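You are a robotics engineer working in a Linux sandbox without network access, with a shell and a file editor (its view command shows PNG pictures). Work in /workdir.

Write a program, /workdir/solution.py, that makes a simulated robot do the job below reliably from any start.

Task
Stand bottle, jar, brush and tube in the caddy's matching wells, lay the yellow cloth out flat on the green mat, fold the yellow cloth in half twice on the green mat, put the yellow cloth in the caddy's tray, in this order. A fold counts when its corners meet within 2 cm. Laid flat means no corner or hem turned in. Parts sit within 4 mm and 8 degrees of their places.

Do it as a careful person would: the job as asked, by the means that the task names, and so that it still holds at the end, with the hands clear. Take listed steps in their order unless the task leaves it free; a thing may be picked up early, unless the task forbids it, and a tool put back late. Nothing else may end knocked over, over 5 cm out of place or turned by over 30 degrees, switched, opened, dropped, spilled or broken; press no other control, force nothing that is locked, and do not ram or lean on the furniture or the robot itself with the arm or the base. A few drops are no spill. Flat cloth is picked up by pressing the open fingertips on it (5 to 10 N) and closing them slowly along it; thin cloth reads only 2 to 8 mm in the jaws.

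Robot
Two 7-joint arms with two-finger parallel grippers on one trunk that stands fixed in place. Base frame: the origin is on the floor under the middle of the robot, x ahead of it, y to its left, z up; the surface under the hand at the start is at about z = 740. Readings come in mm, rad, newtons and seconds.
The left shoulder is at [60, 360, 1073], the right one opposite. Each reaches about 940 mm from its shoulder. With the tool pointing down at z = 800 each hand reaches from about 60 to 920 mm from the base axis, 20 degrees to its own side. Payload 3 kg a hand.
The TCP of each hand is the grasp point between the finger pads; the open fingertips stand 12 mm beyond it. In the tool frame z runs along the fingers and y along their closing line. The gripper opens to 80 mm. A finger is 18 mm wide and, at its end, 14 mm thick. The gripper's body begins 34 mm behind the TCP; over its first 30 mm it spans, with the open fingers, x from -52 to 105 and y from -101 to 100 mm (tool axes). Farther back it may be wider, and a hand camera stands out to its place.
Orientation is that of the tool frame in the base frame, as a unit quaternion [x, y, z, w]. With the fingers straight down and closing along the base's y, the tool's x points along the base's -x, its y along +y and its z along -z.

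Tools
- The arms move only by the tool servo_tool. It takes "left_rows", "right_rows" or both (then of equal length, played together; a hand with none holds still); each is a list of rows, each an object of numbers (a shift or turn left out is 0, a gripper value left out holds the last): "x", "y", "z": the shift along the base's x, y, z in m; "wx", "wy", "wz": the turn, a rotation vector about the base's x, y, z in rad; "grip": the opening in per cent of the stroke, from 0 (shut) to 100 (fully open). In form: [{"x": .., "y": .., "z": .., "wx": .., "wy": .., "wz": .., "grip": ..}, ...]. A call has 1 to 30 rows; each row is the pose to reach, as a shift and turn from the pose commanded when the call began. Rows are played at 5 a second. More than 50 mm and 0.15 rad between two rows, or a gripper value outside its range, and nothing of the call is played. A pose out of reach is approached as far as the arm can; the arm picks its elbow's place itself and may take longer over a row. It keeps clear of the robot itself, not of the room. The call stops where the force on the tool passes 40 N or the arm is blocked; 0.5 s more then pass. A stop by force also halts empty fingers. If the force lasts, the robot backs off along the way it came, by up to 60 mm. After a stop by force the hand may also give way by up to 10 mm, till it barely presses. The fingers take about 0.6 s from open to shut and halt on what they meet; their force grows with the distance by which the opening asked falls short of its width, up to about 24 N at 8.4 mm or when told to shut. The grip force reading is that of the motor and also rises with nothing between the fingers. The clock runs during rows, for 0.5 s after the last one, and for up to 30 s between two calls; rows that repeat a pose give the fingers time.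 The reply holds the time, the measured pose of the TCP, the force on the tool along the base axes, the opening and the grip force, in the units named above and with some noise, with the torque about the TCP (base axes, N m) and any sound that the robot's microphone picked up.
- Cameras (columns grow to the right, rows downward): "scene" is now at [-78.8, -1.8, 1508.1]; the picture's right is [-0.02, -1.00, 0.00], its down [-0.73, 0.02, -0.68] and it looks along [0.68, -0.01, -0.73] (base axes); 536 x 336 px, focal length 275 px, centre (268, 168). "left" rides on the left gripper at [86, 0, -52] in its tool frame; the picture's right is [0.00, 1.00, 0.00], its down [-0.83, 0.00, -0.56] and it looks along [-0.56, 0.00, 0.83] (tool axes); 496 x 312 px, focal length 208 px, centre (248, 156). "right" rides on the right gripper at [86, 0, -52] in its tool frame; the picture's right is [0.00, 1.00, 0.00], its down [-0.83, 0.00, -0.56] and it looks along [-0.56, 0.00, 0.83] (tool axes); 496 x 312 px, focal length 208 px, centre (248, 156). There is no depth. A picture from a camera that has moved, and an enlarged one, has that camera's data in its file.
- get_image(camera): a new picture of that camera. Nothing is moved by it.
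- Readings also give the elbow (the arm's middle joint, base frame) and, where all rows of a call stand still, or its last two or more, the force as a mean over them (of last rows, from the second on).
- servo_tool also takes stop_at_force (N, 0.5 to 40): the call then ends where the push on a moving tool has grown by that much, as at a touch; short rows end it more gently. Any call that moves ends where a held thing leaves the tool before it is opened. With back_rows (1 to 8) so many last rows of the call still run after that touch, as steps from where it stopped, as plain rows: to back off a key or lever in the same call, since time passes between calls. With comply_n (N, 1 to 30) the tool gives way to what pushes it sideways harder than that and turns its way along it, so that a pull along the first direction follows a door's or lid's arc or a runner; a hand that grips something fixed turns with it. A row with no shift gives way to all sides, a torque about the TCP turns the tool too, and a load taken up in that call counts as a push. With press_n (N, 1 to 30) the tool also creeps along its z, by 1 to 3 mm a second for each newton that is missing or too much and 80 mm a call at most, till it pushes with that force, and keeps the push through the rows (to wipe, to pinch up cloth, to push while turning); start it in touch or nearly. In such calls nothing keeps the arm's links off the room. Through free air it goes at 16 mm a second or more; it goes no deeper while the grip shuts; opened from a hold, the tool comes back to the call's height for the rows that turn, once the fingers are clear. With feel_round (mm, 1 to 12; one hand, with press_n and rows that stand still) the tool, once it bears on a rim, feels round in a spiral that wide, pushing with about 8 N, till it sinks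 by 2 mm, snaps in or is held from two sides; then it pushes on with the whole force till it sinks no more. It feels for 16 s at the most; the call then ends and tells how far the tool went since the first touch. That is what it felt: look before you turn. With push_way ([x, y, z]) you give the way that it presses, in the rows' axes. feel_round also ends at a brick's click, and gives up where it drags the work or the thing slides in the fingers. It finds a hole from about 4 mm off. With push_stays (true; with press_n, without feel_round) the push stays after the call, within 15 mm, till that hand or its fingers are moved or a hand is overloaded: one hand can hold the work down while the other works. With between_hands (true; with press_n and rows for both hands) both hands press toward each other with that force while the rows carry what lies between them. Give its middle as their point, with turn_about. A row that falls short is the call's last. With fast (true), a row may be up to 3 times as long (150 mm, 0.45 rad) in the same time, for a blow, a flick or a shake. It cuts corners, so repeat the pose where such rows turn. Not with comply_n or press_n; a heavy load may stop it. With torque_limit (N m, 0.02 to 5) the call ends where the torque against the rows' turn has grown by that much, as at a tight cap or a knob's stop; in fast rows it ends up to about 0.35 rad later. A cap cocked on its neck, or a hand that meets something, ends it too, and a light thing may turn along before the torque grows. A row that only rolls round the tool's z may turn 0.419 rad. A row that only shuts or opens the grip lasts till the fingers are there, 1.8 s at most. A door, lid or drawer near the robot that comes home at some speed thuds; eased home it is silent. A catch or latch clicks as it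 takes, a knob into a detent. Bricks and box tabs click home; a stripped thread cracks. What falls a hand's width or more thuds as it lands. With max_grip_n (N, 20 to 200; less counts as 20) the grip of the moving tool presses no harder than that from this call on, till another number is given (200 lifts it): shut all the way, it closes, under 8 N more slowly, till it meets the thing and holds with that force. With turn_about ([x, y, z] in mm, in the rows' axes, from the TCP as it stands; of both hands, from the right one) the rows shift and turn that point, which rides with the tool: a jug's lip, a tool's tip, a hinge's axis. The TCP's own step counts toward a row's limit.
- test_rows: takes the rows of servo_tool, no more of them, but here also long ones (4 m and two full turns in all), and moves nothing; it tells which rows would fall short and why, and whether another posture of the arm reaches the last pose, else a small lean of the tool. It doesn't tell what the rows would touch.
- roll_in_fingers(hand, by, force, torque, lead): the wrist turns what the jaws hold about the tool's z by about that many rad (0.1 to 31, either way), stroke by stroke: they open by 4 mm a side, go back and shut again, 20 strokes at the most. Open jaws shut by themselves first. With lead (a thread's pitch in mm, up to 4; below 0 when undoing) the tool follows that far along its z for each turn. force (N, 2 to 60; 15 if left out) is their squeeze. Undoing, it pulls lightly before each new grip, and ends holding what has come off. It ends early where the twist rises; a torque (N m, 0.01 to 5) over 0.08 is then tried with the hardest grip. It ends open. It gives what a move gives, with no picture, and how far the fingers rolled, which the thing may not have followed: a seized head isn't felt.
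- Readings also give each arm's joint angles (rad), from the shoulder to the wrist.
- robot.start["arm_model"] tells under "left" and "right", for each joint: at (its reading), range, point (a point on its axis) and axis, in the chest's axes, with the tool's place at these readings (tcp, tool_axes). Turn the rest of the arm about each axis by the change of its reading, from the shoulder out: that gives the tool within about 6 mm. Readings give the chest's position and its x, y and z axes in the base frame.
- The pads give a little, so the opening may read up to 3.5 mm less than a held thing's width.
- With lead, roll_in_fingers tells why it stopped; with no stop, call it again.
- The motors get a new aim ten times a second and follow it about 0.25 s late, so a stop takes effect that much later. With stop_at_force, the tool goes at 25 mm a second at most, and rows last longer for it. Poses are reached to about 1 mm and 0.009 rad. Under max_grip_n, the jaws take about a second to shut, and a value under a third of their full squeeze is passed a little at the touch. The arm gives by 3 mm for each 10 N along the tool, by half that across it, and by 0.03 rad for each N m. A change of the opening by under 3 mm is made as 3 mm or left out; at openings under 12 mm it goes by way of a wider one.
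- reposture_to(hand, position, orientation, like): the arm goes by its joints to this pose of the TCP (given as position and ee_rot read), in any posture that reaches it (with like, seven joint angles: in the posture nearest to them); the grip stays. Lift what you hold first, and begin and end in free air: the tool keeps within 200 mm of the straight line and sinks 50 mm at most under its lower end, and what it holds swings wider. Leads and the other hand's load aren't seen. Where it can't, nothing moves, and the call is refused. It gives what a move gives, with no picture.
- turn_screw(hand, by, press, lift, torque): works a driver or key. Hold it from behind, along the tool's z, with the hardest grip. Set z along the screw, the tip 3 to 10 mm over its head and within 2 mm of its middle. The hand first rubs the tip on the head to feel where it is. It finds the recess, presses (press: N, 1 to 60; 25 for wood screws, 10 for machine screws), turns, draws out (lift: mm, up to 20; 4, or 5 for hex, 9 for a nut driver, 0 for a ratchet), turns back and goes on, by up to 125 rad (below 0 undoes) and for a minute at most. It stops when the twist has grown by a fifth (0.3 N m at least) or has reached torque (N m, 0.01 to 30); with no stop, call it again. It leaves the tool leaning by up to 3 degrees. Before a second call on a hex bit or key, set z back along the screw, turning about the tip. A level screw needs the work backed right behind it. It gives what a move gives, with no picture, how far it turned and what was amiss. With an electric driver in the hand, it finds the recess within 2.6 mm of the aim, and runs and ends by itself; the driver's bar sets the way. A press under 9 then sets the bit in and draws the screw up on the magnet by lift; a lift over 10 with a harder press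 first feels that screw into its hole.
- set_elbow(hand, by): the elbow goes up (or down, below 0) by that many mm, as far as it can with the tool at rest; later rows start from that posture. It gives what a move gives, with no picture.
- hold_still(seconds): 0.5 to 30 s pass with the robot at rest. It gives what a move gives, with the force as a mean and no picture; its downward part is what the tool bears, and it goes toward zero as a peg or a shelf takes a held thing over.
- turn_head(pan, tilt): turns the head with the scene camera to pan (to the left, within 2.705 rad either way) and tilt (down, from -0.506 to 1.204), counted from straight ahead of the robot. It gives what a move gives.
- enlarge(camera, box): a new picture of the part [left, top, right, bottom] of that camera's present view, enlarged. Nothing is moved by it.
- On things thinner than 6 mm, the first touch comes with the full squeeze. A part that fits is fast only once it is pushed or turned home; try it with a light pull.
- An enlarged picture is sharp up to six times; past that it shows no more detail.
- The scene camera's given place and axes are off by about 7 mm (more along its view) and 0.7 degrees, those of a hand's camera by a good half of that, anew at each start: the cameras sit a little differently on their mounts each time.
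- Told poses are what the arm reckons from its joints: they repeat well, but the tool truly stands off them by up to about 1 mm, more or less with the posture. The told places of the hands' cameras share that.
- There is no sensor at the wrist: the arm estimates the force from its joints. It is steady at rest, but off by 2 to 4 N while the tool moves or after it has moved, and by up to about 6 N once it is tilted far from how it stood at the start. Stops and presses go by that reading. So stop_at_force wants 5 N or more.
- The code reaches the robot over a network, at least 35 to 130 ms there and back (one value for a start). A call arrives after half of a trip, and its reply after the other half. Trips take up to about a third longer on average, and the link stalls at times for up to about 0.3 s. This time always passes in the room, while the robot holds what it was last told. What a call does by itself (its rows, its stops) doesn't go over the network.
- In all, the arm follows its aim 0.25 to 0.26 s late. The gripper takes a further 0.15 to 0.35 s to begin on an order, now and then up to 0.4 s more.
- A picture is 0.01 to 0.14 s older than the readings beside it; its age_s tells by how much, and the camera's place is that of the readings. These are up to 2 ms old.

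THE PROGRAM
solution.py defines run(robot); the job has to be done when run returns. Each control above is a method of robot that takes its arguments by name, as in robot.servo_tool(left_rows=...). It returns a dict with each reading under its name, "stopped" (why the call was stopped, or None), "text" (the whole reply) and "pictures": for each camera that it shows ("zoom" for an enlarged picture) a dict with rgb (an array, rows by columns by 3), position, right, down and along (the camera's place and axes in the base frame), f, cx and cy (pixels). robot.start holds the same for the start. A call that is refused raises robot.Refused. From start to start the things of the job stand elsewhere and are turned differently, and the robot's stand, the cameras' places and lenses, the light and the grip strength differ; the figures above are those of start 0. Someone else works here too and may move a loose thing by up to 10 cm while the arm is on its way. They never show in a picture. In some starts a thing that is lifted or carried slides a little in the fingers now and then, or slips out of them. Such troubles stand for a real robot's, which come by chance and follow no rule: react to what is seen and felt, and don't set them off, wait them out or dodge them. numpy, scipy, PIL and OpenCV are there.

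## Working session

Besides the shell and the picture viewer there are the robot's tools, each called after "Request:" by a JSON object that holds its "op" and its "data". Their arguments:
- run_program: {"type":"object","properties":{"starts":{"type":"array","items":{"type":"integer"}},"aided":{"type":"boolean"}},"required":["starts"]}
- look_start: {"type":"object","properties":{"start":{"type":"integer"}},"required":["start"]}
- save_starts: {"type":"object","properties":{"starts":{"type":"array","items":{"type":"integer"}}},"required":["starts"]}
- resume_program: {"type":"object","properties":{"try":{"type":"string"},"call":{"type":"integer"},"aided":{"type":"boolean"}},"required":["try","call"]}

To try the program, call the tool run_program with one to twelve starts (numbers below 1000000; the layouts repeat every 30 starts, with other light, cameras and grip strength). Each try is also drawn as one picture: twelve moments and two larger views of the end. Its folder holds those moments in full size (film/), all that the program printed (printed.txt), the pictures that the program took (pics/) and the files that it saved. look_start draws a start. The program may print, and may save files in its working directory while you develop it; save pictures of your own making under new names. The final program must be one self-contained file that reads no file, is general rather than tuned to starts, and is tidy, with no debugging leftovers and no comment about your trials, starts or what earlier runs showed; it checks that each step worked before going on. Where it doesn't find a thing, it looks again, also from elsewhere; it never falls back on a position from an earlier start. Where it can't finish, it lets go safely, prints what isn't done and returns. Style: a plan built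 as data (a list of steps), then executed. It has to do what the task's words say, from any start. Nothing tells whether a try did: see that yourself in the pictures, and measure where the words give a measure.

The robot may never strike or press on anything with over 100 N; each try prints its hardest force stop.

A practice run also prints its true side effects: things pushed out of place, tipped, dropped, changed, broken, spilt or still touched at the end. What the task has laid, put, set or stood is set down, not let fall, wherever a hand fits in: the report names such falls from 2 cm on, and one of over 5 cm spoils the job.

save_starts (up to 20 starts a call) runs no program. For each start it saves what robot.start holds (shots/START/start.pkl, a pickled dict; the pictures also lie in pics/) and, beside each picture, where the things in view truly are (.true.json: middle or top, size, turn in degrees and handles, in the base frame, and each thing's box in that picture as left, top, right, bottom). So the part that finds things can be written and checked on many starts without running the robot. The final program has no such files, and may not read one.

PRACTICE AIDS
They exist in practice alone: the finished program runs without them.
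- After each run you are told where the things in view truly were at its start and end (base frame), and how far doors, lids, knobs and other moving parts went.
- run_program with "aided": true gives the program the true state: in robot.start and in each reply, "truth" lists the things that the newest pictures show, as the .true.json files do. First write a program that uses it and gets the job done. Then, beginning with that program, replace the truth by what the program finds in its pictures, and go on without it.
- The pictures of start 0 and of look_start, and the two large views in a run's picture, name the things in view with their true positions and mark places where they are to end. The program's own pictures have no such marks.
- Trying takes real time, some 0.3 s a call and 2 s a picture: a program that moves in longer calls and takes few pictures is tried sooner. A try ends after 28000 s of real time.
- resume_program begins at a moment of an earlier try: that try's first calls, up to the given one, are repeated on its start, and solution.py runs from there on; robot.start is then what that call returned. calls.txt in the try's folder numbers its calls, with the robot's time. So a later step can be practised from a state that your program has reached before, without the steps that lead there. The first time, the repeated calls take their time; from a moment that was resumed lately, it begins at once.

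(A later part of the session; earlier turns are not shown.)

```bash
cd /workdir; cat src/40_shape.py src/50_hold.py
```

```text
# ---------------------------------------------------------------- the cloth's outline

SIDE = 292.0
HEM_INSET = 4.0
SIDEWAYS = {LEFT: -1.0, RIGHT: 1.0}


def across(direction):
    return np.cross(UP, direction)


@dataclass
class Pinch:
    """Where the jaws close on the cloth, the way out of it from there, and how the hand stands for that."""
    point: np.ndarray
    outward: np.ndarray
    opening: float
    yaw: float
    lean: float = 0.0

    def pose(self, height, point=None):
        return pose(level(self.point if point is None else point, TABLE + height), self.yaw, self.lean, self.yaw)


@dataclass(frozen=True)
class Grasp:
    """How both hands take the corners of an edge. The slant turns their pleats from along the edge out of it."""
    slant: float
    inset: tuple        # from the side and from the edge
    opening: float
    leans: tuple        # of the left and the right hand, apart
    more_lean: tuple = (0.0, 0.0)

    @property
    def carried(self):
        """The grasp as it is while the hands turn about each other."""
        return replace(self, leans=np.add(self.leans, self.more_lean))

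    def pinch(self, hand, edge, corner, deeper=0.0):
        """The edge is a frame with u from the left corner to the right one. The hand's camera stands outside."""
        sideways = SIDEWAYS[hand] * edge.u
        inset = np.add(self.inset, [deeper * np.tan(self.slant), deeper])
        outward = np.sin(self.slant) * sideways - np.cos(self.slant) * edge.v
        yaw = heading(np.sin(self.slant) * edge.v - np.cos(self.slant) * sideways)
        point = corner - inset[0] * sideways + inset[1] * edge.v
        return Pinch(point, outward, self.opening + deeper, yaw, self.leans[HANDS.index(hand)])


class Silhouette:
    """The yellow cloth as one picture shows it, redrawn on the table."""

    def __init__(self, view, near, half=520, cell=1.0, height=2.0):
        self.grid, self.height = Grid(Frame(near, 0.0), half, cell), height
        points = self.grid.points(height)
        red, blue = view.tones[..., 1], view.tones[..., 2]
        yellow = view.sample(np.where(red < 0.55, red - blue, 0) * (1 - view.hidden), points) > 0.6
        self.mask = ndimage.binary_fill_holes(largest_patch(ndimage.binary_opening(yellow, np.ones((3, 3)))))
        self.area = self.mask.sum() * cell ** 2
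        if self.area < 400:
            raise Setback("the cloth is not in sight")
        contours, _ = cv2.findContours(self.mask.astype(np.uint8), cv2.RETR_EXTERNAL, cv2.CHAIN_APPROX_NONE)
        cells = max(contours, key=len)[:, 0]
        self.outline = self.grid.place(cells, height)
        self.is_border = ndimage.binary_erosion(view.shows(points), iterations=4)[cells[:, 1], cells[:, 0]]
        self.inside = points[self.mask]
        self.middle = self.inside.mean(0)

    def covers(self, points):
        cells = (self.grid.frame.local(points) - self.grid.steps[0]) / self.grid.cell
        return ndimage.map_coordinates(self.mask, [cells[..., 1], cells[..., 0]], order=0)

    def tip(self, direction):
        """The point of the outline that lies farthest that way."""
        index = np.argmax(self.outline @ direction)
        if not self.is_border[index]:
            raise Setback("the end of the cloth is out of sight")
        return self.outline[index]

    def corner(self, outward, sideways):
        """Where the two edges that face these ways meet, from their last centimetres."""
        tip = self.tip(outward + sideways)
        along, aside = (self.outline - tip) @ outward, (self.outline - tip) @ sideways
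        front = along[(aside < -6) & (aside > -36) & (along > -25) & self.is_border]
        side = aside[(along < -6) & (along > -36) & (aside > -25) & self.is_border]
        if min(len(front), len(side)) < 5:
            raise Setback("a corner of the cloth is out of shape")
        return tip + np.percentile(front, 60) * outward + np.percentile(side, 60) * sideways

    def sharpness(self, points):
        """How much of the ground around each point is bare: a half on an edge, three quarters on a corner."""
        disc = np.vstack([circle(np.zeros(3), radius) for radius in (8, 16, 24, 32)])
        return 1 - self.covers(points[:, None] + disc).mean(1)

    def hem_pinches(self, opening=42.0, offset=66.0):
        """Pinches on the outline at some way from its tips; first those by sharp tips near the right arm."""
        sharpness = ndimage.gaussian_filter1d(self.sharpness(self.outline), 2, mode="wrap")
        peaks = sharpness == ndimage.maximum_filter1d(sharpness, int(60 / self.grid.cell), mode="wrap")
        ranked = []
        for index in np.flatnonzero(peaks):
            for way in (1, -1):
                onward = np.roll(self.outline, -index, 0)[::way]
                stretch = onward[:1 + np.argmax(np.linalg.norm(onward - self.outline[index], axis=1) > offset)]
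                ring = circle(stretch[-1], 22)
                if len(stretch) > 20 and 0.2 < self.covers(ring).mean() < 0.8:
                    outward = unit(stretch[-1] - ring[self.covers(ring)].mean(0))
                    bend = np.abs((stretch - stretch[0]) @ across(unit(stretch[-1] - stretch[0]))).max()
                    pinch = Pinch(stretch[-1] - HEM_INSET * outward, outward, opening, heading(outward) % np.pi - np.pi / 2)
                    ranked.append((sharpness[index] - bend / 150 - apart(pinch.point, SHOULDER[RIGHT]) / 1500, pinch))
        return [pinch for _, pinch in sorted(ranked, key=lambda entry: -entry[0])]

    def inner_pinches(self, opening=42.0):
        """Pinches well within the outline, in all directions; first those near the right arm."""
        depth = ndimage.distance_transform_edt(self.mask)[self.mask] * self.grid.cell
        points = self.inside[depth > min(25, depth.max() - 5)]
        points = points[np.argsort(np.linalg.norm(points - SHOULDER[RIGHT], axis=1))[::len(points) // 6 + 1]]
        return [Pinch(point, across(towards(yaw)), opening, yaw)
                for point in points for yaw in bearing(RIGHT, point) + np.array([0.0, 0.8, -0.8, 1.6])]

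    def corner_pinch(self, tip, opening, overlap):
        """A pinch astride the tip, as near to it as each finger finds so much cloth to stand on."""
        outward = unit(tip - self.inside[np.linalg.norm(self.inside - tip, axis=1) < 55].mean(0))
        sideways = np.arange(-45.0, 46.0)
        for depth in np.arange(20, opening / 2 + overlap + 16):
            chord = sideways[self.covers(tip - depth * outward + sideways[:, None] * across(outward))]
            if len(chord) >= opening + 2 * overlap:
                break
        middle = np.clip(chord.mean(), -8, 8) if len(chord) else 0.0
        return Pinch(tip - depth * outward + middle * across(outward), outward, opening, heading(-outward))

    def quadrilateral(self):
        """The corners, counterclockwise, in which four straight lines along the outline meet."""
        outline = self.outline[:, :2]
        corners = cv2.boxPoints(cv2.minAreaRect(outline.astype(np.float32))).astype(float)
        corners = corners[np.argsort([heading(corner - self.middle[:2]) for corner in corners])]
        for reach in (30, 10):
            lines = []
            for a, b in zip(corners, np.roll(corners, -1, 0)):
                along, off = turned(outline - a, -heading(b - a)).T
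                near = outline[(np.abs(along / apart(a, b) - 0.5) < 0.36) & (np.abs(off) < reach)]
                if len(near) < 20:
                    raise Setback("the cloth has no four straight edges")
                dx, dy, x, y = cv2.fitLine(near.astype(np.float32), cv2.DIST_HUBER, 0, 0.01, 0.01).ravel()
                lines.append(np.cross([x, y, 1], [x + dx, y + dy, 1]))
            meetings = np.cross(np.roll(lines, 1, 0), lines)
            corners = meetings[:, :2] / meetings[:, 2:]
        return np.c_[corners, np.full(4, TABLE + self.height)]

    def strays(self, corners):
        """How far the outline strays from the quadrilateral."""
        polygon = corners[:, :2].astype(np.float32)
        return max(abs(cv2.pointPolygonTest(polygon, (float(x), float(y)), True)) for x, y, _ in self.outline[::3])

    def gaps(self, corners):
        """How far the outline stays from each corner."""
        return np.linalg.norm(self.outline - corners[:, None], axis=2).min(1)


# ---------------------------------------------------------------- holding the cloth

AHEAD, LEFTWARD = towards(0.0), towards(np.pi / 2)
PRESS, SCOOP_PRESS = 10.0, 6.0
SINGLE_PLEAT = 2.8
ASTRIDE = Grasp(np.pi / 4, (21.5, 21.5), 40.0, (0.12, 0.12))
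CURTAIN = replace(ASTRIDE, slant=0.58)
LONG_CREASE = Grasp(0.0, (16.0, 0.0), 50.0, (0.0, 0.0))
SHORT_CREASE = Grasp(0.0, (13.0, 0.0), 70.0, (0.1, 0.36), (0.12, 0.05))


def edge_between(corners):
    return Frame(corners[LEFT], heading(corners[RIGHT] - corners[LEFT]))


def abreast(frame, span, profile):
    """Ways for both hands, on either side of the frame's origin, through (v, height) pairs."""
    return {hand: [frame.at(SIDEWAYS[hand] * span / 2, v, height) for v, height in profile] for hand in HANDS}


def arc(start, end, height):
    """Stations from one frame to another."""
    turn = wrapped(end.angle - start.angle)
    return [(Frame(start.origin + t * (end.origin - start.origin), start.angle + t * turn), height)
            for t in np.linspace(0, 1, 7)]


class Holding:
    """Pinches the cloth up from the table, carries it and lets it go."""

    def __init__(self, bench):
        self.bench, self.arms, self.cameras = bench, bench.arms, bench.cameras
        self.held = {}

    def look(self, hand, near, half, cell=1.0):
        view = self.cameras.look(hand)
        true_cloth(self.bench.mat, sys._getframe(1).f_code.co_name.strip("<>"))  #D
        return Silhouette(view, near, half, cell)

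    def fitted(self, hand, pinch, beside=None):
        """The pinch, turned and leant as little as it takes to reach it and to keep clear of all; or None."""
        changes = [(askew, lean) for askew in (0.0, 0.25, -0.25, 0.5, -0.5)
                   for lean in (pinch.lean, 0.0, 0.12, -0.12, 0.24, -0.24, 0.33, -0.36, -0.5)]
        for askew, lean in sorted(changes, key=lambda change: 1.5 * abs(change[0]) + abs(change[1] - pinch.lean)):
            for yaw in yaw_choices(hand, pinch.point, pinch.yaw + askew):
                choice = replace(pinch, yaw=yaw, lean=lean)
                if self._is_feasible(hand, choice, beside):
                    return choice
        return None

    def _is_feasible(self, hand, pinch, beside):
        body, fingers = hand_points(pinch.pose(14), pinch.opening)
        return (within_reach(hand, pinch.pose(14), 4) and self.bench.room(np.vstack([body, fingers])) > 8
                and self.bench.mat.local(pinch.point)[1] > -self.bench.mat_half[1]
                and (beside is None or min(gap_between({hand: pinch.pose(h), OTHER[hand]: beside}) for h in (14, 62)) > 12))

    def pinch(self, pinches):
        """Presses the open fingertips on the cloth and closes them along it. Gives the hands that caught nothing."""
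        self._press(pinches, PRESS)
        return self._shut(pinches, PRESS)

    def scoop(self, pinches):
        """The same, but the inner finger stays where it is, and the outer one comes to it."""
        self._press(pinches, SCOOP_PRESS)
        self._slide_outer_fingers(pinches, lambda p: np.linspace(p.opening, 12, 8), SCOOP_PRESS)
        self.cameras.look("scene"); true_cloth(self.bench.mat, "scooped")  #D
        return self._shut(pinches, SCOOP_PRESS)

    def _slide_outer_fingers(self, pinches, widths, press):
        rows = {hand: [dict(zip("xyz", map(float, (width - self.arms.width(hand)) / 2000 * p.outward)),
                            grip=float(100 * width / STROKE)) for width in widths(p)] for hand, p in pinches.items()}
        self.arms.play(rows, press_n=press)

    def _press(self, pinches, press):
        openings = {hand: p.opening for hand, p in pinches.items()}
        self.arms.move({hand: p.pose(42) for hand, p in pinches.items()}, step=20, opening=openings)
        self.arms.move({hand: p.pose(22) for hand, p in pinches.items()}, step=5, stop_at_force=15, may_stop=True)
        self.arms.jaws({hand: [opening] * 6 for hand, opening in openings.items()}, press_n=press)

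    def _shut(self, pinches, press):
        zs = [self.arms.height(hand) for hand in pinches]  #D
        self.arms.jaws({hand: [0, 0] for hand in pinches}, press_n=press, max_grip_n=20)
        self.arms.shift(pinches, 10 * UP, step=5, may_stop=True)
        self.arms.jaws({hand: [0, 0] for hand in pinches}, max_grip_n=200)
        self.cameras.look("scene"); true_cloth(self.bench.mat, "pinched")  #D
        for z, (hand, p) in zip(zs, pinches.items()): log(" pinch", hand, self.arms.readings["time"], self.bench.mat.local(p.point), p.opening, "lean", p.lean, "z", z, "w", self.arms.width(hand), self.arms.squeeze(hand), "OK" if self.arms.holds(hand) else "MISS")  #D
        self.held.update({hand: p for hand, p in pinches.items() if self.arms.holds(hand)})
        return [hand for hand in pinches if hand not in self.held]

    def take_tip(self, hand, near, direction):
        """Pinches astride the tip that points that way, further in after each miss."""
        pinch = Pinch(near, direction, STROKE, heading(-direction))
        for attempt in range(3):
            for height, half in ((150, 200), (70, 90))[min(attempt, 1):]:
                self.bench.travel({hand: reaching(hand, pinch.pose(height))})
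                cloth = self.look(hand, pinch.point, half)
                pinch = cloth.corner_pinch(cloth.tip(direction), 40 + 6 * attempt, 10 + 3 * attempt)
                log(" tip", self.bench.mat.local(pinch.point), round(np.degrees(heading(pinch.outward))), round(apart(pinch.point, self.arms.position(OTHER[hand]))))  #D
                pinch = self.fitted(hand, pinch, beside=self.arms.pose(OTHER[hand]))
                if pinch is None:
                    raise Setback("a tip of the cloth lies out of reach")
            if not self.pinch({hand: pinch}):
                return
        raise Setback("a tip of the cloth could not be pinched up")

    def fitted_together(self, pinches):
        pinches = dict(pinches)
        for hand in pinches:
            beside = pinches[OTHER[hand]].pose(14) if OTHER[hand] in pinches else self.arms.pose(OTHER[hand])
            pinches[hand] = self.fitted(hand, pinches[hand], beside)
            if pinches[hand] is None:
                raise Setback("the cloth lies out of reach")
        return pinches

    def take(self, pinches, height, aim, pinch=None):
        """Hovers over the pinches, aims each of them anew from its picture and pinches; again after a miss."""
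        for attempt in range(4):
            hovering = {hand: reaching(hand, p.pose(height)) for hand, p in self.fitted_together(pinches).items()}
            self.bench.travel(hovering, dict.fromkeys(pinches, 60))
            aimed = {hand: aim(hand, p, attempt) for hand, p in pinches.items()}
            if any(apart(aimed[hand].point, pinches[hand].point) > 35 for hand in aimed):
                raise Setback("the cloth is no longer where it lay")
            pinches = {hand: aimed[hand] for hand in (pinch or self.pinch)(self.fitted_together(aimed))}
            if not pinches:
                return
        raise Setback("the cloth could not be pinched up")

    def take_edge(self, corners):
        """Pinches astride both corners of an edge."""
        edge = edge_between(corners)

        def aim(hand, pinch, attempt):
            corner = self.look(hand, pinch.point + 30 * pinch.outward, 70, 0.5).corner(-edge.v, SIDEWAYS[hand] * edge.u)
            return ASTRIDE.pinch(hand, edge, corner, 3 * attempt)

        self.take({hand: ASTRIDE.pinch(hand, edge, corner) for hand, corner in corners.items()}, 62, aim)

    def holding_pose(self, hand, point):
        return reaching(hand, self.held[hand].pose(point[2] - TABLE, point))

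    def carry(self, ways, step=40.0):
        """Leads the holding hands through points."""
        self.arms.move({hand: [self.holding_pose(hand, point) for point in way] for hand, way in ways.items()},
                       step=step, gently=True)
        self.check_hold()

    def check_hold(self):
        if not all(self.arms.holds(hand) for hand in self.held):
            raise Setback("the cloth slipped out of the fingers")

    def lead(self, stations, span, step=35.0, grasp=CURTAIN):
        """Leads the edge that both hands hold through stations: each a frame at the edge's middle and a height."""
        paths = {hand: [] for hand in HANDS}
        for edge, height in stations:
            for hand, (point,) in abreast(edge, span, [(0, height)]).items():
                held, aim = self.held[hand], grasp.pinch(hand, edge, point)
                held.yaw, held.lean, held.outward = held.yaw + wrapped(aim.yaw - held.yaw), aim.lean, aim.outward
                paths[hand].append(self.holding_pose(hand, point))
        self.arms.move(paths, step=step, gently=True)
        self.check_hold()

    def held_edge(self):
        """The frame at the middle between the hands."""
        ends = {hand: self.arms.position(hand) for hand in HANDS}
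        return Frame((ends[LEFT] + ends[RIGHT]) / 2, edge_between(ends).angle)

    def swing_round(self, frame):
        """Lifts the edge that both hands hold and swings it round till it lies along the frame's u."""
        edge = self.held_edge()
        self.lead(arc(Frame(edge.at(0, 50), edge.angle), frame, 300), np.clip(self.arms.span(), 185, 220))

    def stretch(self, most):
        """Draws the right hand away from the left till the cloth is taut, and gives their distance."""
        away = unit(level(self.arms.position(RIGHT) - self.arms.position(LEFT), 0))
        farthest = reaching(RIGHT, shifted(self.arms.pose(RIGHT), (most - self.arms.span()) * away))
        self.arms.move({RIGHT: farthest}, step=5, stop_at_force=6, may_stop=True)
        log(" stretch", self.arms.readings["time"], self.arms.span())  #D
        self.check_hold()
        return self.arms.span()

    def flick(self, ways):
        """Goes through the points row by row, quickly and without turning the hands, so that the cloth swings."""
        samples = {}
        for hand, way in ways.items():
            farthest = max(way, key=lambda point: apart(point, SHOULDER[hand]))
            samples[hand] = [np.r_[point, self.holding_pose(hand, farthest)[3:]] for point in way]
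        self.arms.move({hand: poses[0] for hand, poses in samples.items()}, step=25, gently=True)
        self.arms.rest(2.0)
        self.cameras.look("scene"); true_cloth(self.bench.mat, "preflick"); swing_test(self, samples)  #D
        self.arms.follow(samples, fast=True)
        self.check_hold()

    def unpinch(self, press=6.0):
        """Sets the fingertips down and spreads the pleats out flat again, outwards, as the jaws open."""
        self.arms.jaws({hand: [0] * 6 for hand in self.held}, press_n=press)
        self.cameras.look("scene"); true_cloth(self.bench.mat, "landed")  #D
        self._slide_outer_fingers(self.held, lambda p: np.linspace(13, p.opening + 4, 8), press)
        self.arms.shift(self.held, 45 * UP, step=15)
        self.held = {}

    def wipe_off(self, direction, widest=40):
        """Opens the jaws and goes on, so that the rear finger lays the pleat over."""
        for way, rise, opening in ((6, 0, 16), (12, 2, widest), (4 + widest / 2, 8, widest)):
            ends = {hand: self.arms.position(hand) + way * direction + rise * UP for hand in self.held}
            self.arms.move({hand: self.holding_pose(hand, end) for hand, end in ends.items()},
                           step=8, opening=dict.fromkeys(ends, opening))
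        self.arms.shift(self.held, 45 * UP, step=15)
        self.held = {}

    def release(self, *hands):
        self.arms.jaws(dict.fromkeys(hands, 60))
        self.held = {hand: pinch for hand, pinch in self.held.items() if hand not in hands}

    def let_go(self):
        """Puts down on the mat what the hands still hold, and takes them aside."""
        self.held = {hand: pinch for hand, pinch in self.held.items() if self.arms.holds(hand)}
        if self.held and not all(self._is_low_over_mat(hand) for hand in self.held):
            self._bring_over_mat(RIGHT if RIGHT in self.held else LEFT)
        if self.held:
            with suppress(Setback):
                self.arms.shift(self.held, (min(map(self.arms.height, self.held)) - 30) * -UP, step=5, stop_at_force=10)
            self.release(*self.held)
        self.bench.park(*HANDS)

    def _is_low_over_mat(self, hand):
        return self.arms.height(hand) < 70 and self.bench.is_over_mat(self.arms.position(hand))

    def _bring_over_mat(self, hand):
        mat = self.bench.mat
        if OTHER[hand] in self.held:
            self.release(OTHER[hand])
        with suppress(Setback):
            self.bench.park(OTHER[hand])
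        for attempt in range(3):
            with suppress(Setback):
                self.held[hand].lean = 0.0
                self.carry({hand: [level(self.arms.position(hand), TABLE + 380 - 60 * attempt), mat.at(-170, 20, 300)]})
                self.carry({hand: [mat.at(-170, -40, 60)]})
            if self._is_low_over_mat(hand) or not self.arms.holds(hand):
                return
```

```bash
cd /workdir; cat src/60_fold.py src/90_run.py; cat dev/build.sh; ls dev; cat dev/x_cloth.py dev/x_tray.py dev/x_fold2.py
```

```text
# ---------------------------------------------------------------- spreading, folding and putting away the cloth

# Ways of the hands across the mat, as (v, height).
FLICK = [(-70, 300), (5, 300), (80, 300), (60, 290), (20, 170), (-30, 125), (-70, 90), (-105, 55)]
UP_OVER_THE_EDGE = [(-225, 100), (-150, 55), (-45, 22)]
MOST_FLICKS = 5
BACK_DEPTH, BACK_GAP = 28.0, 10.0
INTO_THE_TRAY = [(175, 36), (145, 52), (70, 52), (10, 34), (-42, 26)]


class Folding(Holding):
    """All edges are laid towards the mat's near side, with the left hand at the caddy's end."""

    def __init__(self, bench):
        super().__init__(bench)
        self.cloth = None
        self.flicks = 0

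    def lane(self, u):
        return Frame(self.bench.mat.at(u, 0), self.bench.mat.angle)

    def survey(self):
        """Looks for the cloth from above the mat, and from further along it where it does not show whole."""
        mat, sights = self.bench.mat, []
        self.bench.park(LEFT) if self.arms.span() > 320 else self.bench.park(*HANDS)
        for u, v in ((-130, -150), (-330, -150), (70, -120), (-130, -20), (-330, 0)):
            self.bench.travel({RIGHT: reaching(RIGHT, pose(mat.at(u, v, 330), mat.angle + np.pi / 2))})
            self.arms.unwind(RIGHT)
            with suppress(Setback):
                rough = Silhouette(self.cameras.look(RIGHT), mat.origin, 700)
                margins = rough.outline + 30 * unit(rough.outline - rough.middle)
                sights.append(Silhouette(self.cameras.look(RIGHT, margins), rough.middle, 300))
                if sights[-1].is_border.all():
                    break
        if not sights:
            raise Setback("the cloth is not in sight")
        self.cloth = max(sights, key=lambda cloth: (cloth.is_border.all(), cloth.area))
        true_cloth(mat, "survey"); shape(self)  #D
        return self.cloth

    def edge(self, outward):
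        """The tips at both ends of the edge that faces that way, each for its hand."""
        outline = self.cloth.outline
        return {hand: outline[np.argmax(outline @ (outward + SIDEWAYS[hand] * across(outward)))] for hand in HANDS}

    def is_whole(self, tips):
        """Whether the tips are the clean corners of a straight edge of full length."""
        edge = edge_between(tips)
        try:
            corners = np.array([self.cloth.corner(-edge.v, SIDEWAYS[hand] * edge.u) for hand in HANDS])
        except Setback:
            return False
        line = np.linspace(*corners, 15)[2:-2]
        is_straight = self.cloth.covers(line + 24 * edge.v).all() and not self.cloth.covers(line - 26 * edge.v).any()
        log(" whole", apart(*corners), self.cloth.gaps(corners), is_straight)  #D
        return is_straight and -48 < apart(*corners) - SIDE < 25 and self.cloth.gaps(corners).max() < 11

    def take_hem(self):
        """Pinches up the hem at some way from a corner, if it can where the cloth lies single."""
        choices = self.cloth.hem_pinches() + self.cloth.inner_pinches()
        pinches = list(islice(filter(None, (self.fitted(RIGHT, pinch) for pinch in choices)), 5))
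        for number, pinch in enumerate(pinches):
            for deeper in (0, 18):
                pinch = replace(pinch, point=pinch.point - deeper * pinch.outward)
                self.bench.travel({RIGHT: reaching(RIGHT, pinch.pose(80))}, {RIGHT: pinch.opening})
                if not self.pinch({RIGHT: pinch}):
                    if self.arms.width(RIGHT) < SINGLE_PLEAT or number >= min(3, len(pinches) - 1):
                        return
                    self.release(RIGHT)
                    break
        raise Setback("the cloth could not be pinched up")

    def trail_lowest_corner(self):
        """Lets the cloth hang from the right hand and draws its lowest corner out on the mat."""
        start, top = self.arms.position(RIGHT), self.bench.mat.at(-270, 70, 420)
        self.held[RIGHT].lean = 0.0
        self.carry({RIGHT: [level(start, TABLE + 300), level(start, TABLE + 420)]})
        self.held[RIGHT].yaw = np.pi / 2
        self.carry({RIGHT: [top]})
        self.arms.rest(1.0)
        self.cameras.look("scene"); true_cloth(self.bench.mat, "hang")  #D
        self.carry({RIGHT: [top - way * LEFTWARD - drop * UP for way, drop in ((0, 60), (50, 110), (170, 205), (335, 290))]})
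        return top - 100 * LEFTWARD

    def trail_next_corner(self):
        """Draws the cloth away from the robot between both hands, so that a corner next to the left one trails."""
        lane = Frame(self.bench.mat.at(-276, -136) + 170 * LEFTWARD, heading(-LEFTWARD))
        self.held[LEFT].yaw, self.held[LEFT].lean = -np.pi / 2, 0.0
        self.carry({hand: [self.arms.position(hand) + rise * UP, lane.at(u, 40, 300)]
                    for hand, rise, u in ((LEFT, 150, 0), (RIGHT, 60, 250))})
        span = self.stretch(420) - 10
        self.cameras.look("scene"); true_cloth(self.bench.mat, "curtain")  #D
        self.carry({hand: [lane.at(u, v, height) for v, height in ((0, 260), (30, 200), (160, 140))]
                    for hand, u in ((LEFT, 0), (RIGHT, span))})
        self.held[LEFT].lean = 0.45
        self.carry({LEFT: [lane.at(0, 262, 48)], RIGHT: [lane.at(span, 262, 25)]})
        self.release(RIGHT)
        return lane.at(170, 90)

    def find_an_edge(self):
        """Ends with two neighbouring corners of the crumpled cloth in the hands."""
        self.take_hem()
        self.take_tip(LEFT, self.trail_lowest_corner(), LEFTWARD)
        self.take_tip(RIGHT, self.trail_next_corner(), -AHEAD)

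    def hang(self, frame):
        """Lets the cloth hang taut between the hands, and gives their distance."""
        self.swing_round(frame)
        return self.stretch(280) - 6

    def trail_side(self):
        """Draws the held edge towards the caddy, so that the side at the right hand trails along the near side."""
        mat = self.bench.mat

        def station(u, turn, span):
            return Frame(mat.at(u, -138) - span / 2 * towards(mat.angle - turn), mat.angle - turn)

        span = self.hang(station(80, 0.7, 230))
        self.arms.rest(1.0)
        self.cameras.look("scene"); true_cloth(self.bench.mat, "preside")  #D
        self.lead([(station(u, turn, span), height)
                   for u, turn, height in ((55, 0.75, 240), (-60, 1.1, 130), (-165, 1.5, 45), (-208, 1.62, 20))], span, 25)
        self.unpinch()
        self.flicks = 0

    def throw_flat(self, tips):
        """Takes an edge, swings the opposite one out and lets the cloth settle."""
        lane = self.lane(-125)
        self.flicks += 1
        self.take_edge(tips)
        span = self.hang(Frame(lane.at(0, -50), lane.angle))
        self.flick(abreast(lane, span, FLICK))
        self.carry(abreast(lane, span, [(-122, 20)]), step=20)
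        self.unpinch()

    def lay_out(self):
        """Does what brings the cloth nearer to lying flat, from how it lies."""
        near, side = self.edge(-self.bench.mat.v), self.edge(-self.bench.mat.u)
        is_open = self.cloth.area > 0.4 * SIDE ** 2 and self.flicks < MOST_FLICKS
        if is_open and 0 < self.flicks < 3 and self.is_whole(side):
            log("ACT side")  #D
            return self.throw_flat(side)
        if is_open and self.flicks < 2 and self.is_whole(near):
            log("ACT near")  #D
            return self.throw_flat(near)
        self.flicks += 1
        if is_open and self.cloth.area > 0.8 * SIDE ** 2:
            log("ACT turn")  #D
            self.take_edge(near)
        else:
            log("ACT spread")  #D
            self.find_an_edge()
        return self.trail_side()

    def corners(self, cloth):
        """The corners, from the near one at the caddy's end on, counterclockwise."""
        corners = cloth.quadrilateral()
        return np.roll(corners, -np.argmin(corners @ (self.bench.mat.u + self.bench.mat.v)), 0)

    def crease(self, grasp, quarter_turns):
        """The frame of a line that halves the cloth, and the pinches on its ends."""
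        corners = np.roll(self.corners(self.cloth), quarter_turns, 0)
        ends = {LEFT: (corners[0] + corners[3]) / 2, RIGHT: (corners[1] + corners[2]) / 2}
        return edge_between(ends), {hand: grasp.pinch(hand, edge_between(ends), ends[hand]) for hand in HANDS}

    def fold(self, grasp, quarter_turns):
        """Lifts the crease, so that the halves hang back to back, and draws them up over the table's edge together."""
        lane = self.lane(-161)
        crease, pinches = self.crease(grasp, quarter_turns)

        def aim(hand, pinch, attempt):
            cloth = self.look(hand, pinch.point, 200)
            corners = [cloth.corner(sign * crease.v, SIDEWAYS[hand] * crease.u) for sign in (-1, 1)]
            return replace(grasp.pinch(hand, crease, np.mean(corners, 0)), opening=grasp.opening + 3 * attempt)

        self.flicks = MOST_FLICKS
        self.take(pinches, 160, aim)
        span = self.arms.span()
        self.carry({hand: [level(self.arms.position(hand), TABLE + 175)] for hand in HANDS}, step=20)
        self.cameras.look("scene"); true_cloth(self.bench.mat, "lifted")  #D
        self.lead(arc(self.held_edge(), Frame(lane.at(0, UP_OVER_THE_EDGE[0][0]), lane.angle), 175), span, 15, grasp.carried)
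        self.cameras.look("scene"); true_cloth(self.bench.mat, "preedge")  #D
        self.carry(abreast(lane, span, UP_OVER_THE_EDGE), step=20)
        self.cameras.look("scene"); true_cloth(self.bench.mat, "drawn")  #D
        self.wipe_off(lane.v)

    def take_back(self):
        """Holds the packet down with one finger, and sweeps its back up against it with the other."""
        def astride_back(cloth, attempt=0):
            _, _, right, left = self.corners(cloth)
            back = Frame((left + right) / 2, heading(right - left))
            depth = BACK_DEPTH + 3 * attempt
            return Pinch(back.at(0, (BACK_GAP - depth) / 2), back.v, depth + BACK_GAP, back.angle)

        def aim(hand, pinch, attempt):
            self.arms.shift([hand], -45 * towards(pinch.yaw))
            return astride_back(self.look(hand, pinch.point, 200), attempt)

        self.take({RIGHT: astride_back(self.cloth)}, 170, aim, self.scoop)

    def put_away(self):
        """Takes the packet by its back, turns it on the mat and draws it over the rim into the tray."""
        self.bench.survey_caddy()
        self.bench.park(LEFT)
        self.take_back()
        tray, held, start = self.bench.caddy, self.held[RIGHT], self.arms.position(RIGHT)
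        turn = arc(Frame(start - 50 * held.outward, held.yaw), Frame(tray.at(240, -8), tray.angle + np.pi / 2), 28)
        self.arms.move({RIGHT: [reaching(RIGHT, pose(frame.at(0, 50, height), frame.angle)) for frame, height in turn]},
                       step=15, gently=True)
        self.cameras.look("scene"); true_cloth(self.bench.mat, "turned")  #D
        held.yaw, held.lean, held.outward = turn[-1][0].angle, 0.0, -tray.u
        self.carry({RIGHT: [tray.at(u, -8, height) for u, height in INTO_THE_TRAY]}, step=15)
        self.cameras.look("scene"); true_cloth(self.bench.mat, "drawn")  #D
        self.wipe_off(-tray.u, 20)

    def expect(self, length, width, slack):
        """Looks whether the cloth lies on the mat as a rectangle of that size, and gives its corners."""
        corners = self.survey().quadrilateral()
        sides = np.sort(np.linalg.norm(corners - np.roll(corners, 1, 0), axis=1))
        if np.abs(sides - [width, width, length, length]).max() > slack:
            raise Setback(f"the sides of the cloth measure {', '.join(f'{side:.0f}' for side in sides)} mm")
        if self.cloth.strays(corners) > slack - 2:
            raise Setback("a hem of the cloth is out of line")
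        if not self.bench.is_over_mat(corners, 12):
            raise Setback("the cloth does not lie wholly on the mat")
        return corners

    def check_flat(self):
        corners = self.expect(SIDE, SIDE, 20)
        tips = np.array([self.cloth.tip(corner - self.cloth.middle) for corner in corners])
        gaps = self.cloth.gaps(corners)
        log(" sharp", self.cloth.sharpness(tips) * 100)  #D
        if ((gaps > 16) | ((gaps > 9) & (self.cloth.sharpness(tips) < 0.66))).any():
            raise Setback("a corner of the cloth is turned in")
        self.fitted_together(self.crease(LONG_CREASE, 0)[1])

    def check_half(self):
        self.expect(SIDE, SIDE / 2, 24)
        self.fitted_together(self.crease(SHORT_CREASE, 1)[1])

    def check_quarter(self):
        self.expect(SIDE / 2, SIDE / 2, 28)

    def check_put_away(self):
        tray = self.bench.caddy
        self.bench.park(*HANDS)
        self.bench.travel({LEFT: pose(tray.at(0, -70, 240), tray.angle + np.pi / 2)})
        self.cloth = Silhouette(self.cameras.look(LEFT), tray.origin, 300, height=FLOOR + 4)
        true_cloth(tray, "intray"); shape(self)  #D
        if np.abs(tray.local(self.cloth.outline)).max() > TRAY_HALF:
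            raise Setback("the cloth does not lie within the tray")


# ---------------------------------------------------------------- the plan

TIME_LIMIT = 3000.0


@dataclass
class Step:
    """Both act and check raise a Setback where something is amiss."""
    name: str
    act: Callable
    check: Callable
    tries: int
    builds_on_last: bool = False


def make_plan(bench, stowing, folding):
    return [
        Step("find the mat, the caddy and the items", bench.look_round, bench.survey_caddy, 4),
        *[Step(f"stand the {item.name} in its well", partial(stowing.stand, item), partial(stowing.check, item),
               tries=12, builds_on_last=item is not ITEMS[0]) for item in ITEMS],
        Step("find the cloth", bench.survey_mat, folding.survey, 3),
        Step("lay the cloth out flat on the mat", folding.lay_out, folding.check_flat, 40),
        Step("fold the cloth in half", partial(folding.fold, LONG_CREASE, 0), folding.check_half, 10, builds_on_last=True),
        Step("fold the cloth in half again", partial(folding.fold, SHORT_CREASE, 1), folding.check_quarter, 8, builds_on_last=True),
        Step("put the cloth in the tray", folding.put_away, folding.check_put_away, 6, builds_on_last=True),
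        Step("leave all items in their wells", stowing.restore, partial(stowing.check, ITEMS[-1]), 6),
    ]


def succeeds(robot, name, *actions):
    try:
        for action in actions:
            action()
    except (Setback, robot.Refused) as trouble:
        setback(name, trouble)  #D
        return False
    return True


def execute(robot, plan, arms, recover):
    """Works through the plan. After a setback it goes back to the last step whose result is still there."""
    index = 0
    while index < len(plan) and plan[index].tries > 0 and arms.readings["time"] < TIME_LIMIT:
        step = plan[index]
        step.tries -= 1
        if succeeds(robot, step.name, step.act):
            if succeeds(robot, step.name, step.check):
                done(step.name, arms)  #D
                index += 1
                continue
        else:
            succeeds(robot, "let go", recover)
            if not step.builds_on_last and succeeds(robot, step.name, step.check):
                index += 1
                continue
        while plan[index].builds_on_last and not succeeds(robot, plan[index - 1].name, plan[index - 1].check):
            index -= 1
    return plan[index:]


def run(robot):
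    robot = prepare(robot)  #D
    bench = Bench(robot)
    stowing, folding = Stowing(bench), Folding(bench)
    plan = make_plan(bench, stowing, folding)
    plan = trimmed(plan, bench, folding)  #D
    left_over = execute(robot, plan, bench.arms, folding.let_go)
    succeeds(robot, "let go", folding.let_go)
    print("Not done: " + "; ".join(step.name for step in left_over) if left_over else "All is done.")
#!/bin/bash
# dev/build.sh [extra.py]: dev build (with logging);  dev/build.sh final : clean build
cd /workdir
if [ "$1" = final ]; then cat src/*.py | grep -v '#D$' > solution.py
else cat src/*.py dev/dbg.py dev/ids.py "$@" > solution.py; fi
python -m py_compile solution.py
arms.py
base0.py
build.sh
chain.py
dbg.py
ed.py
ids.py
ik.py
last.sh
lib1.py
lib2.py
mock.py
mock_script.py
off.py
pads.py
pushed.py
sets.py
sheet.py
si.py
stub.py
sum.py
throws.py
vc.py
vo.py
vs.py
vt.py
vv.py
x_cloth.py
x_data.py
x_drop.py
x_fold2.py
x_gap.py
x_items.py
x_lib.py
x_reach.py
x_rub.py
x_shake.py
x_tray.py
x_unfold.py
TIME_LIMIT=800
def VARIANT(s):
    return {'SHORT_CREASE':replace(SHORT_CREASE,opening=[60.,50.,70.][s%3])}
FROM='put the cloth in the tray'
def start_id(robot): return 0
FROM='fold the cloth in half again'
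def start_id(robot): return 0
```

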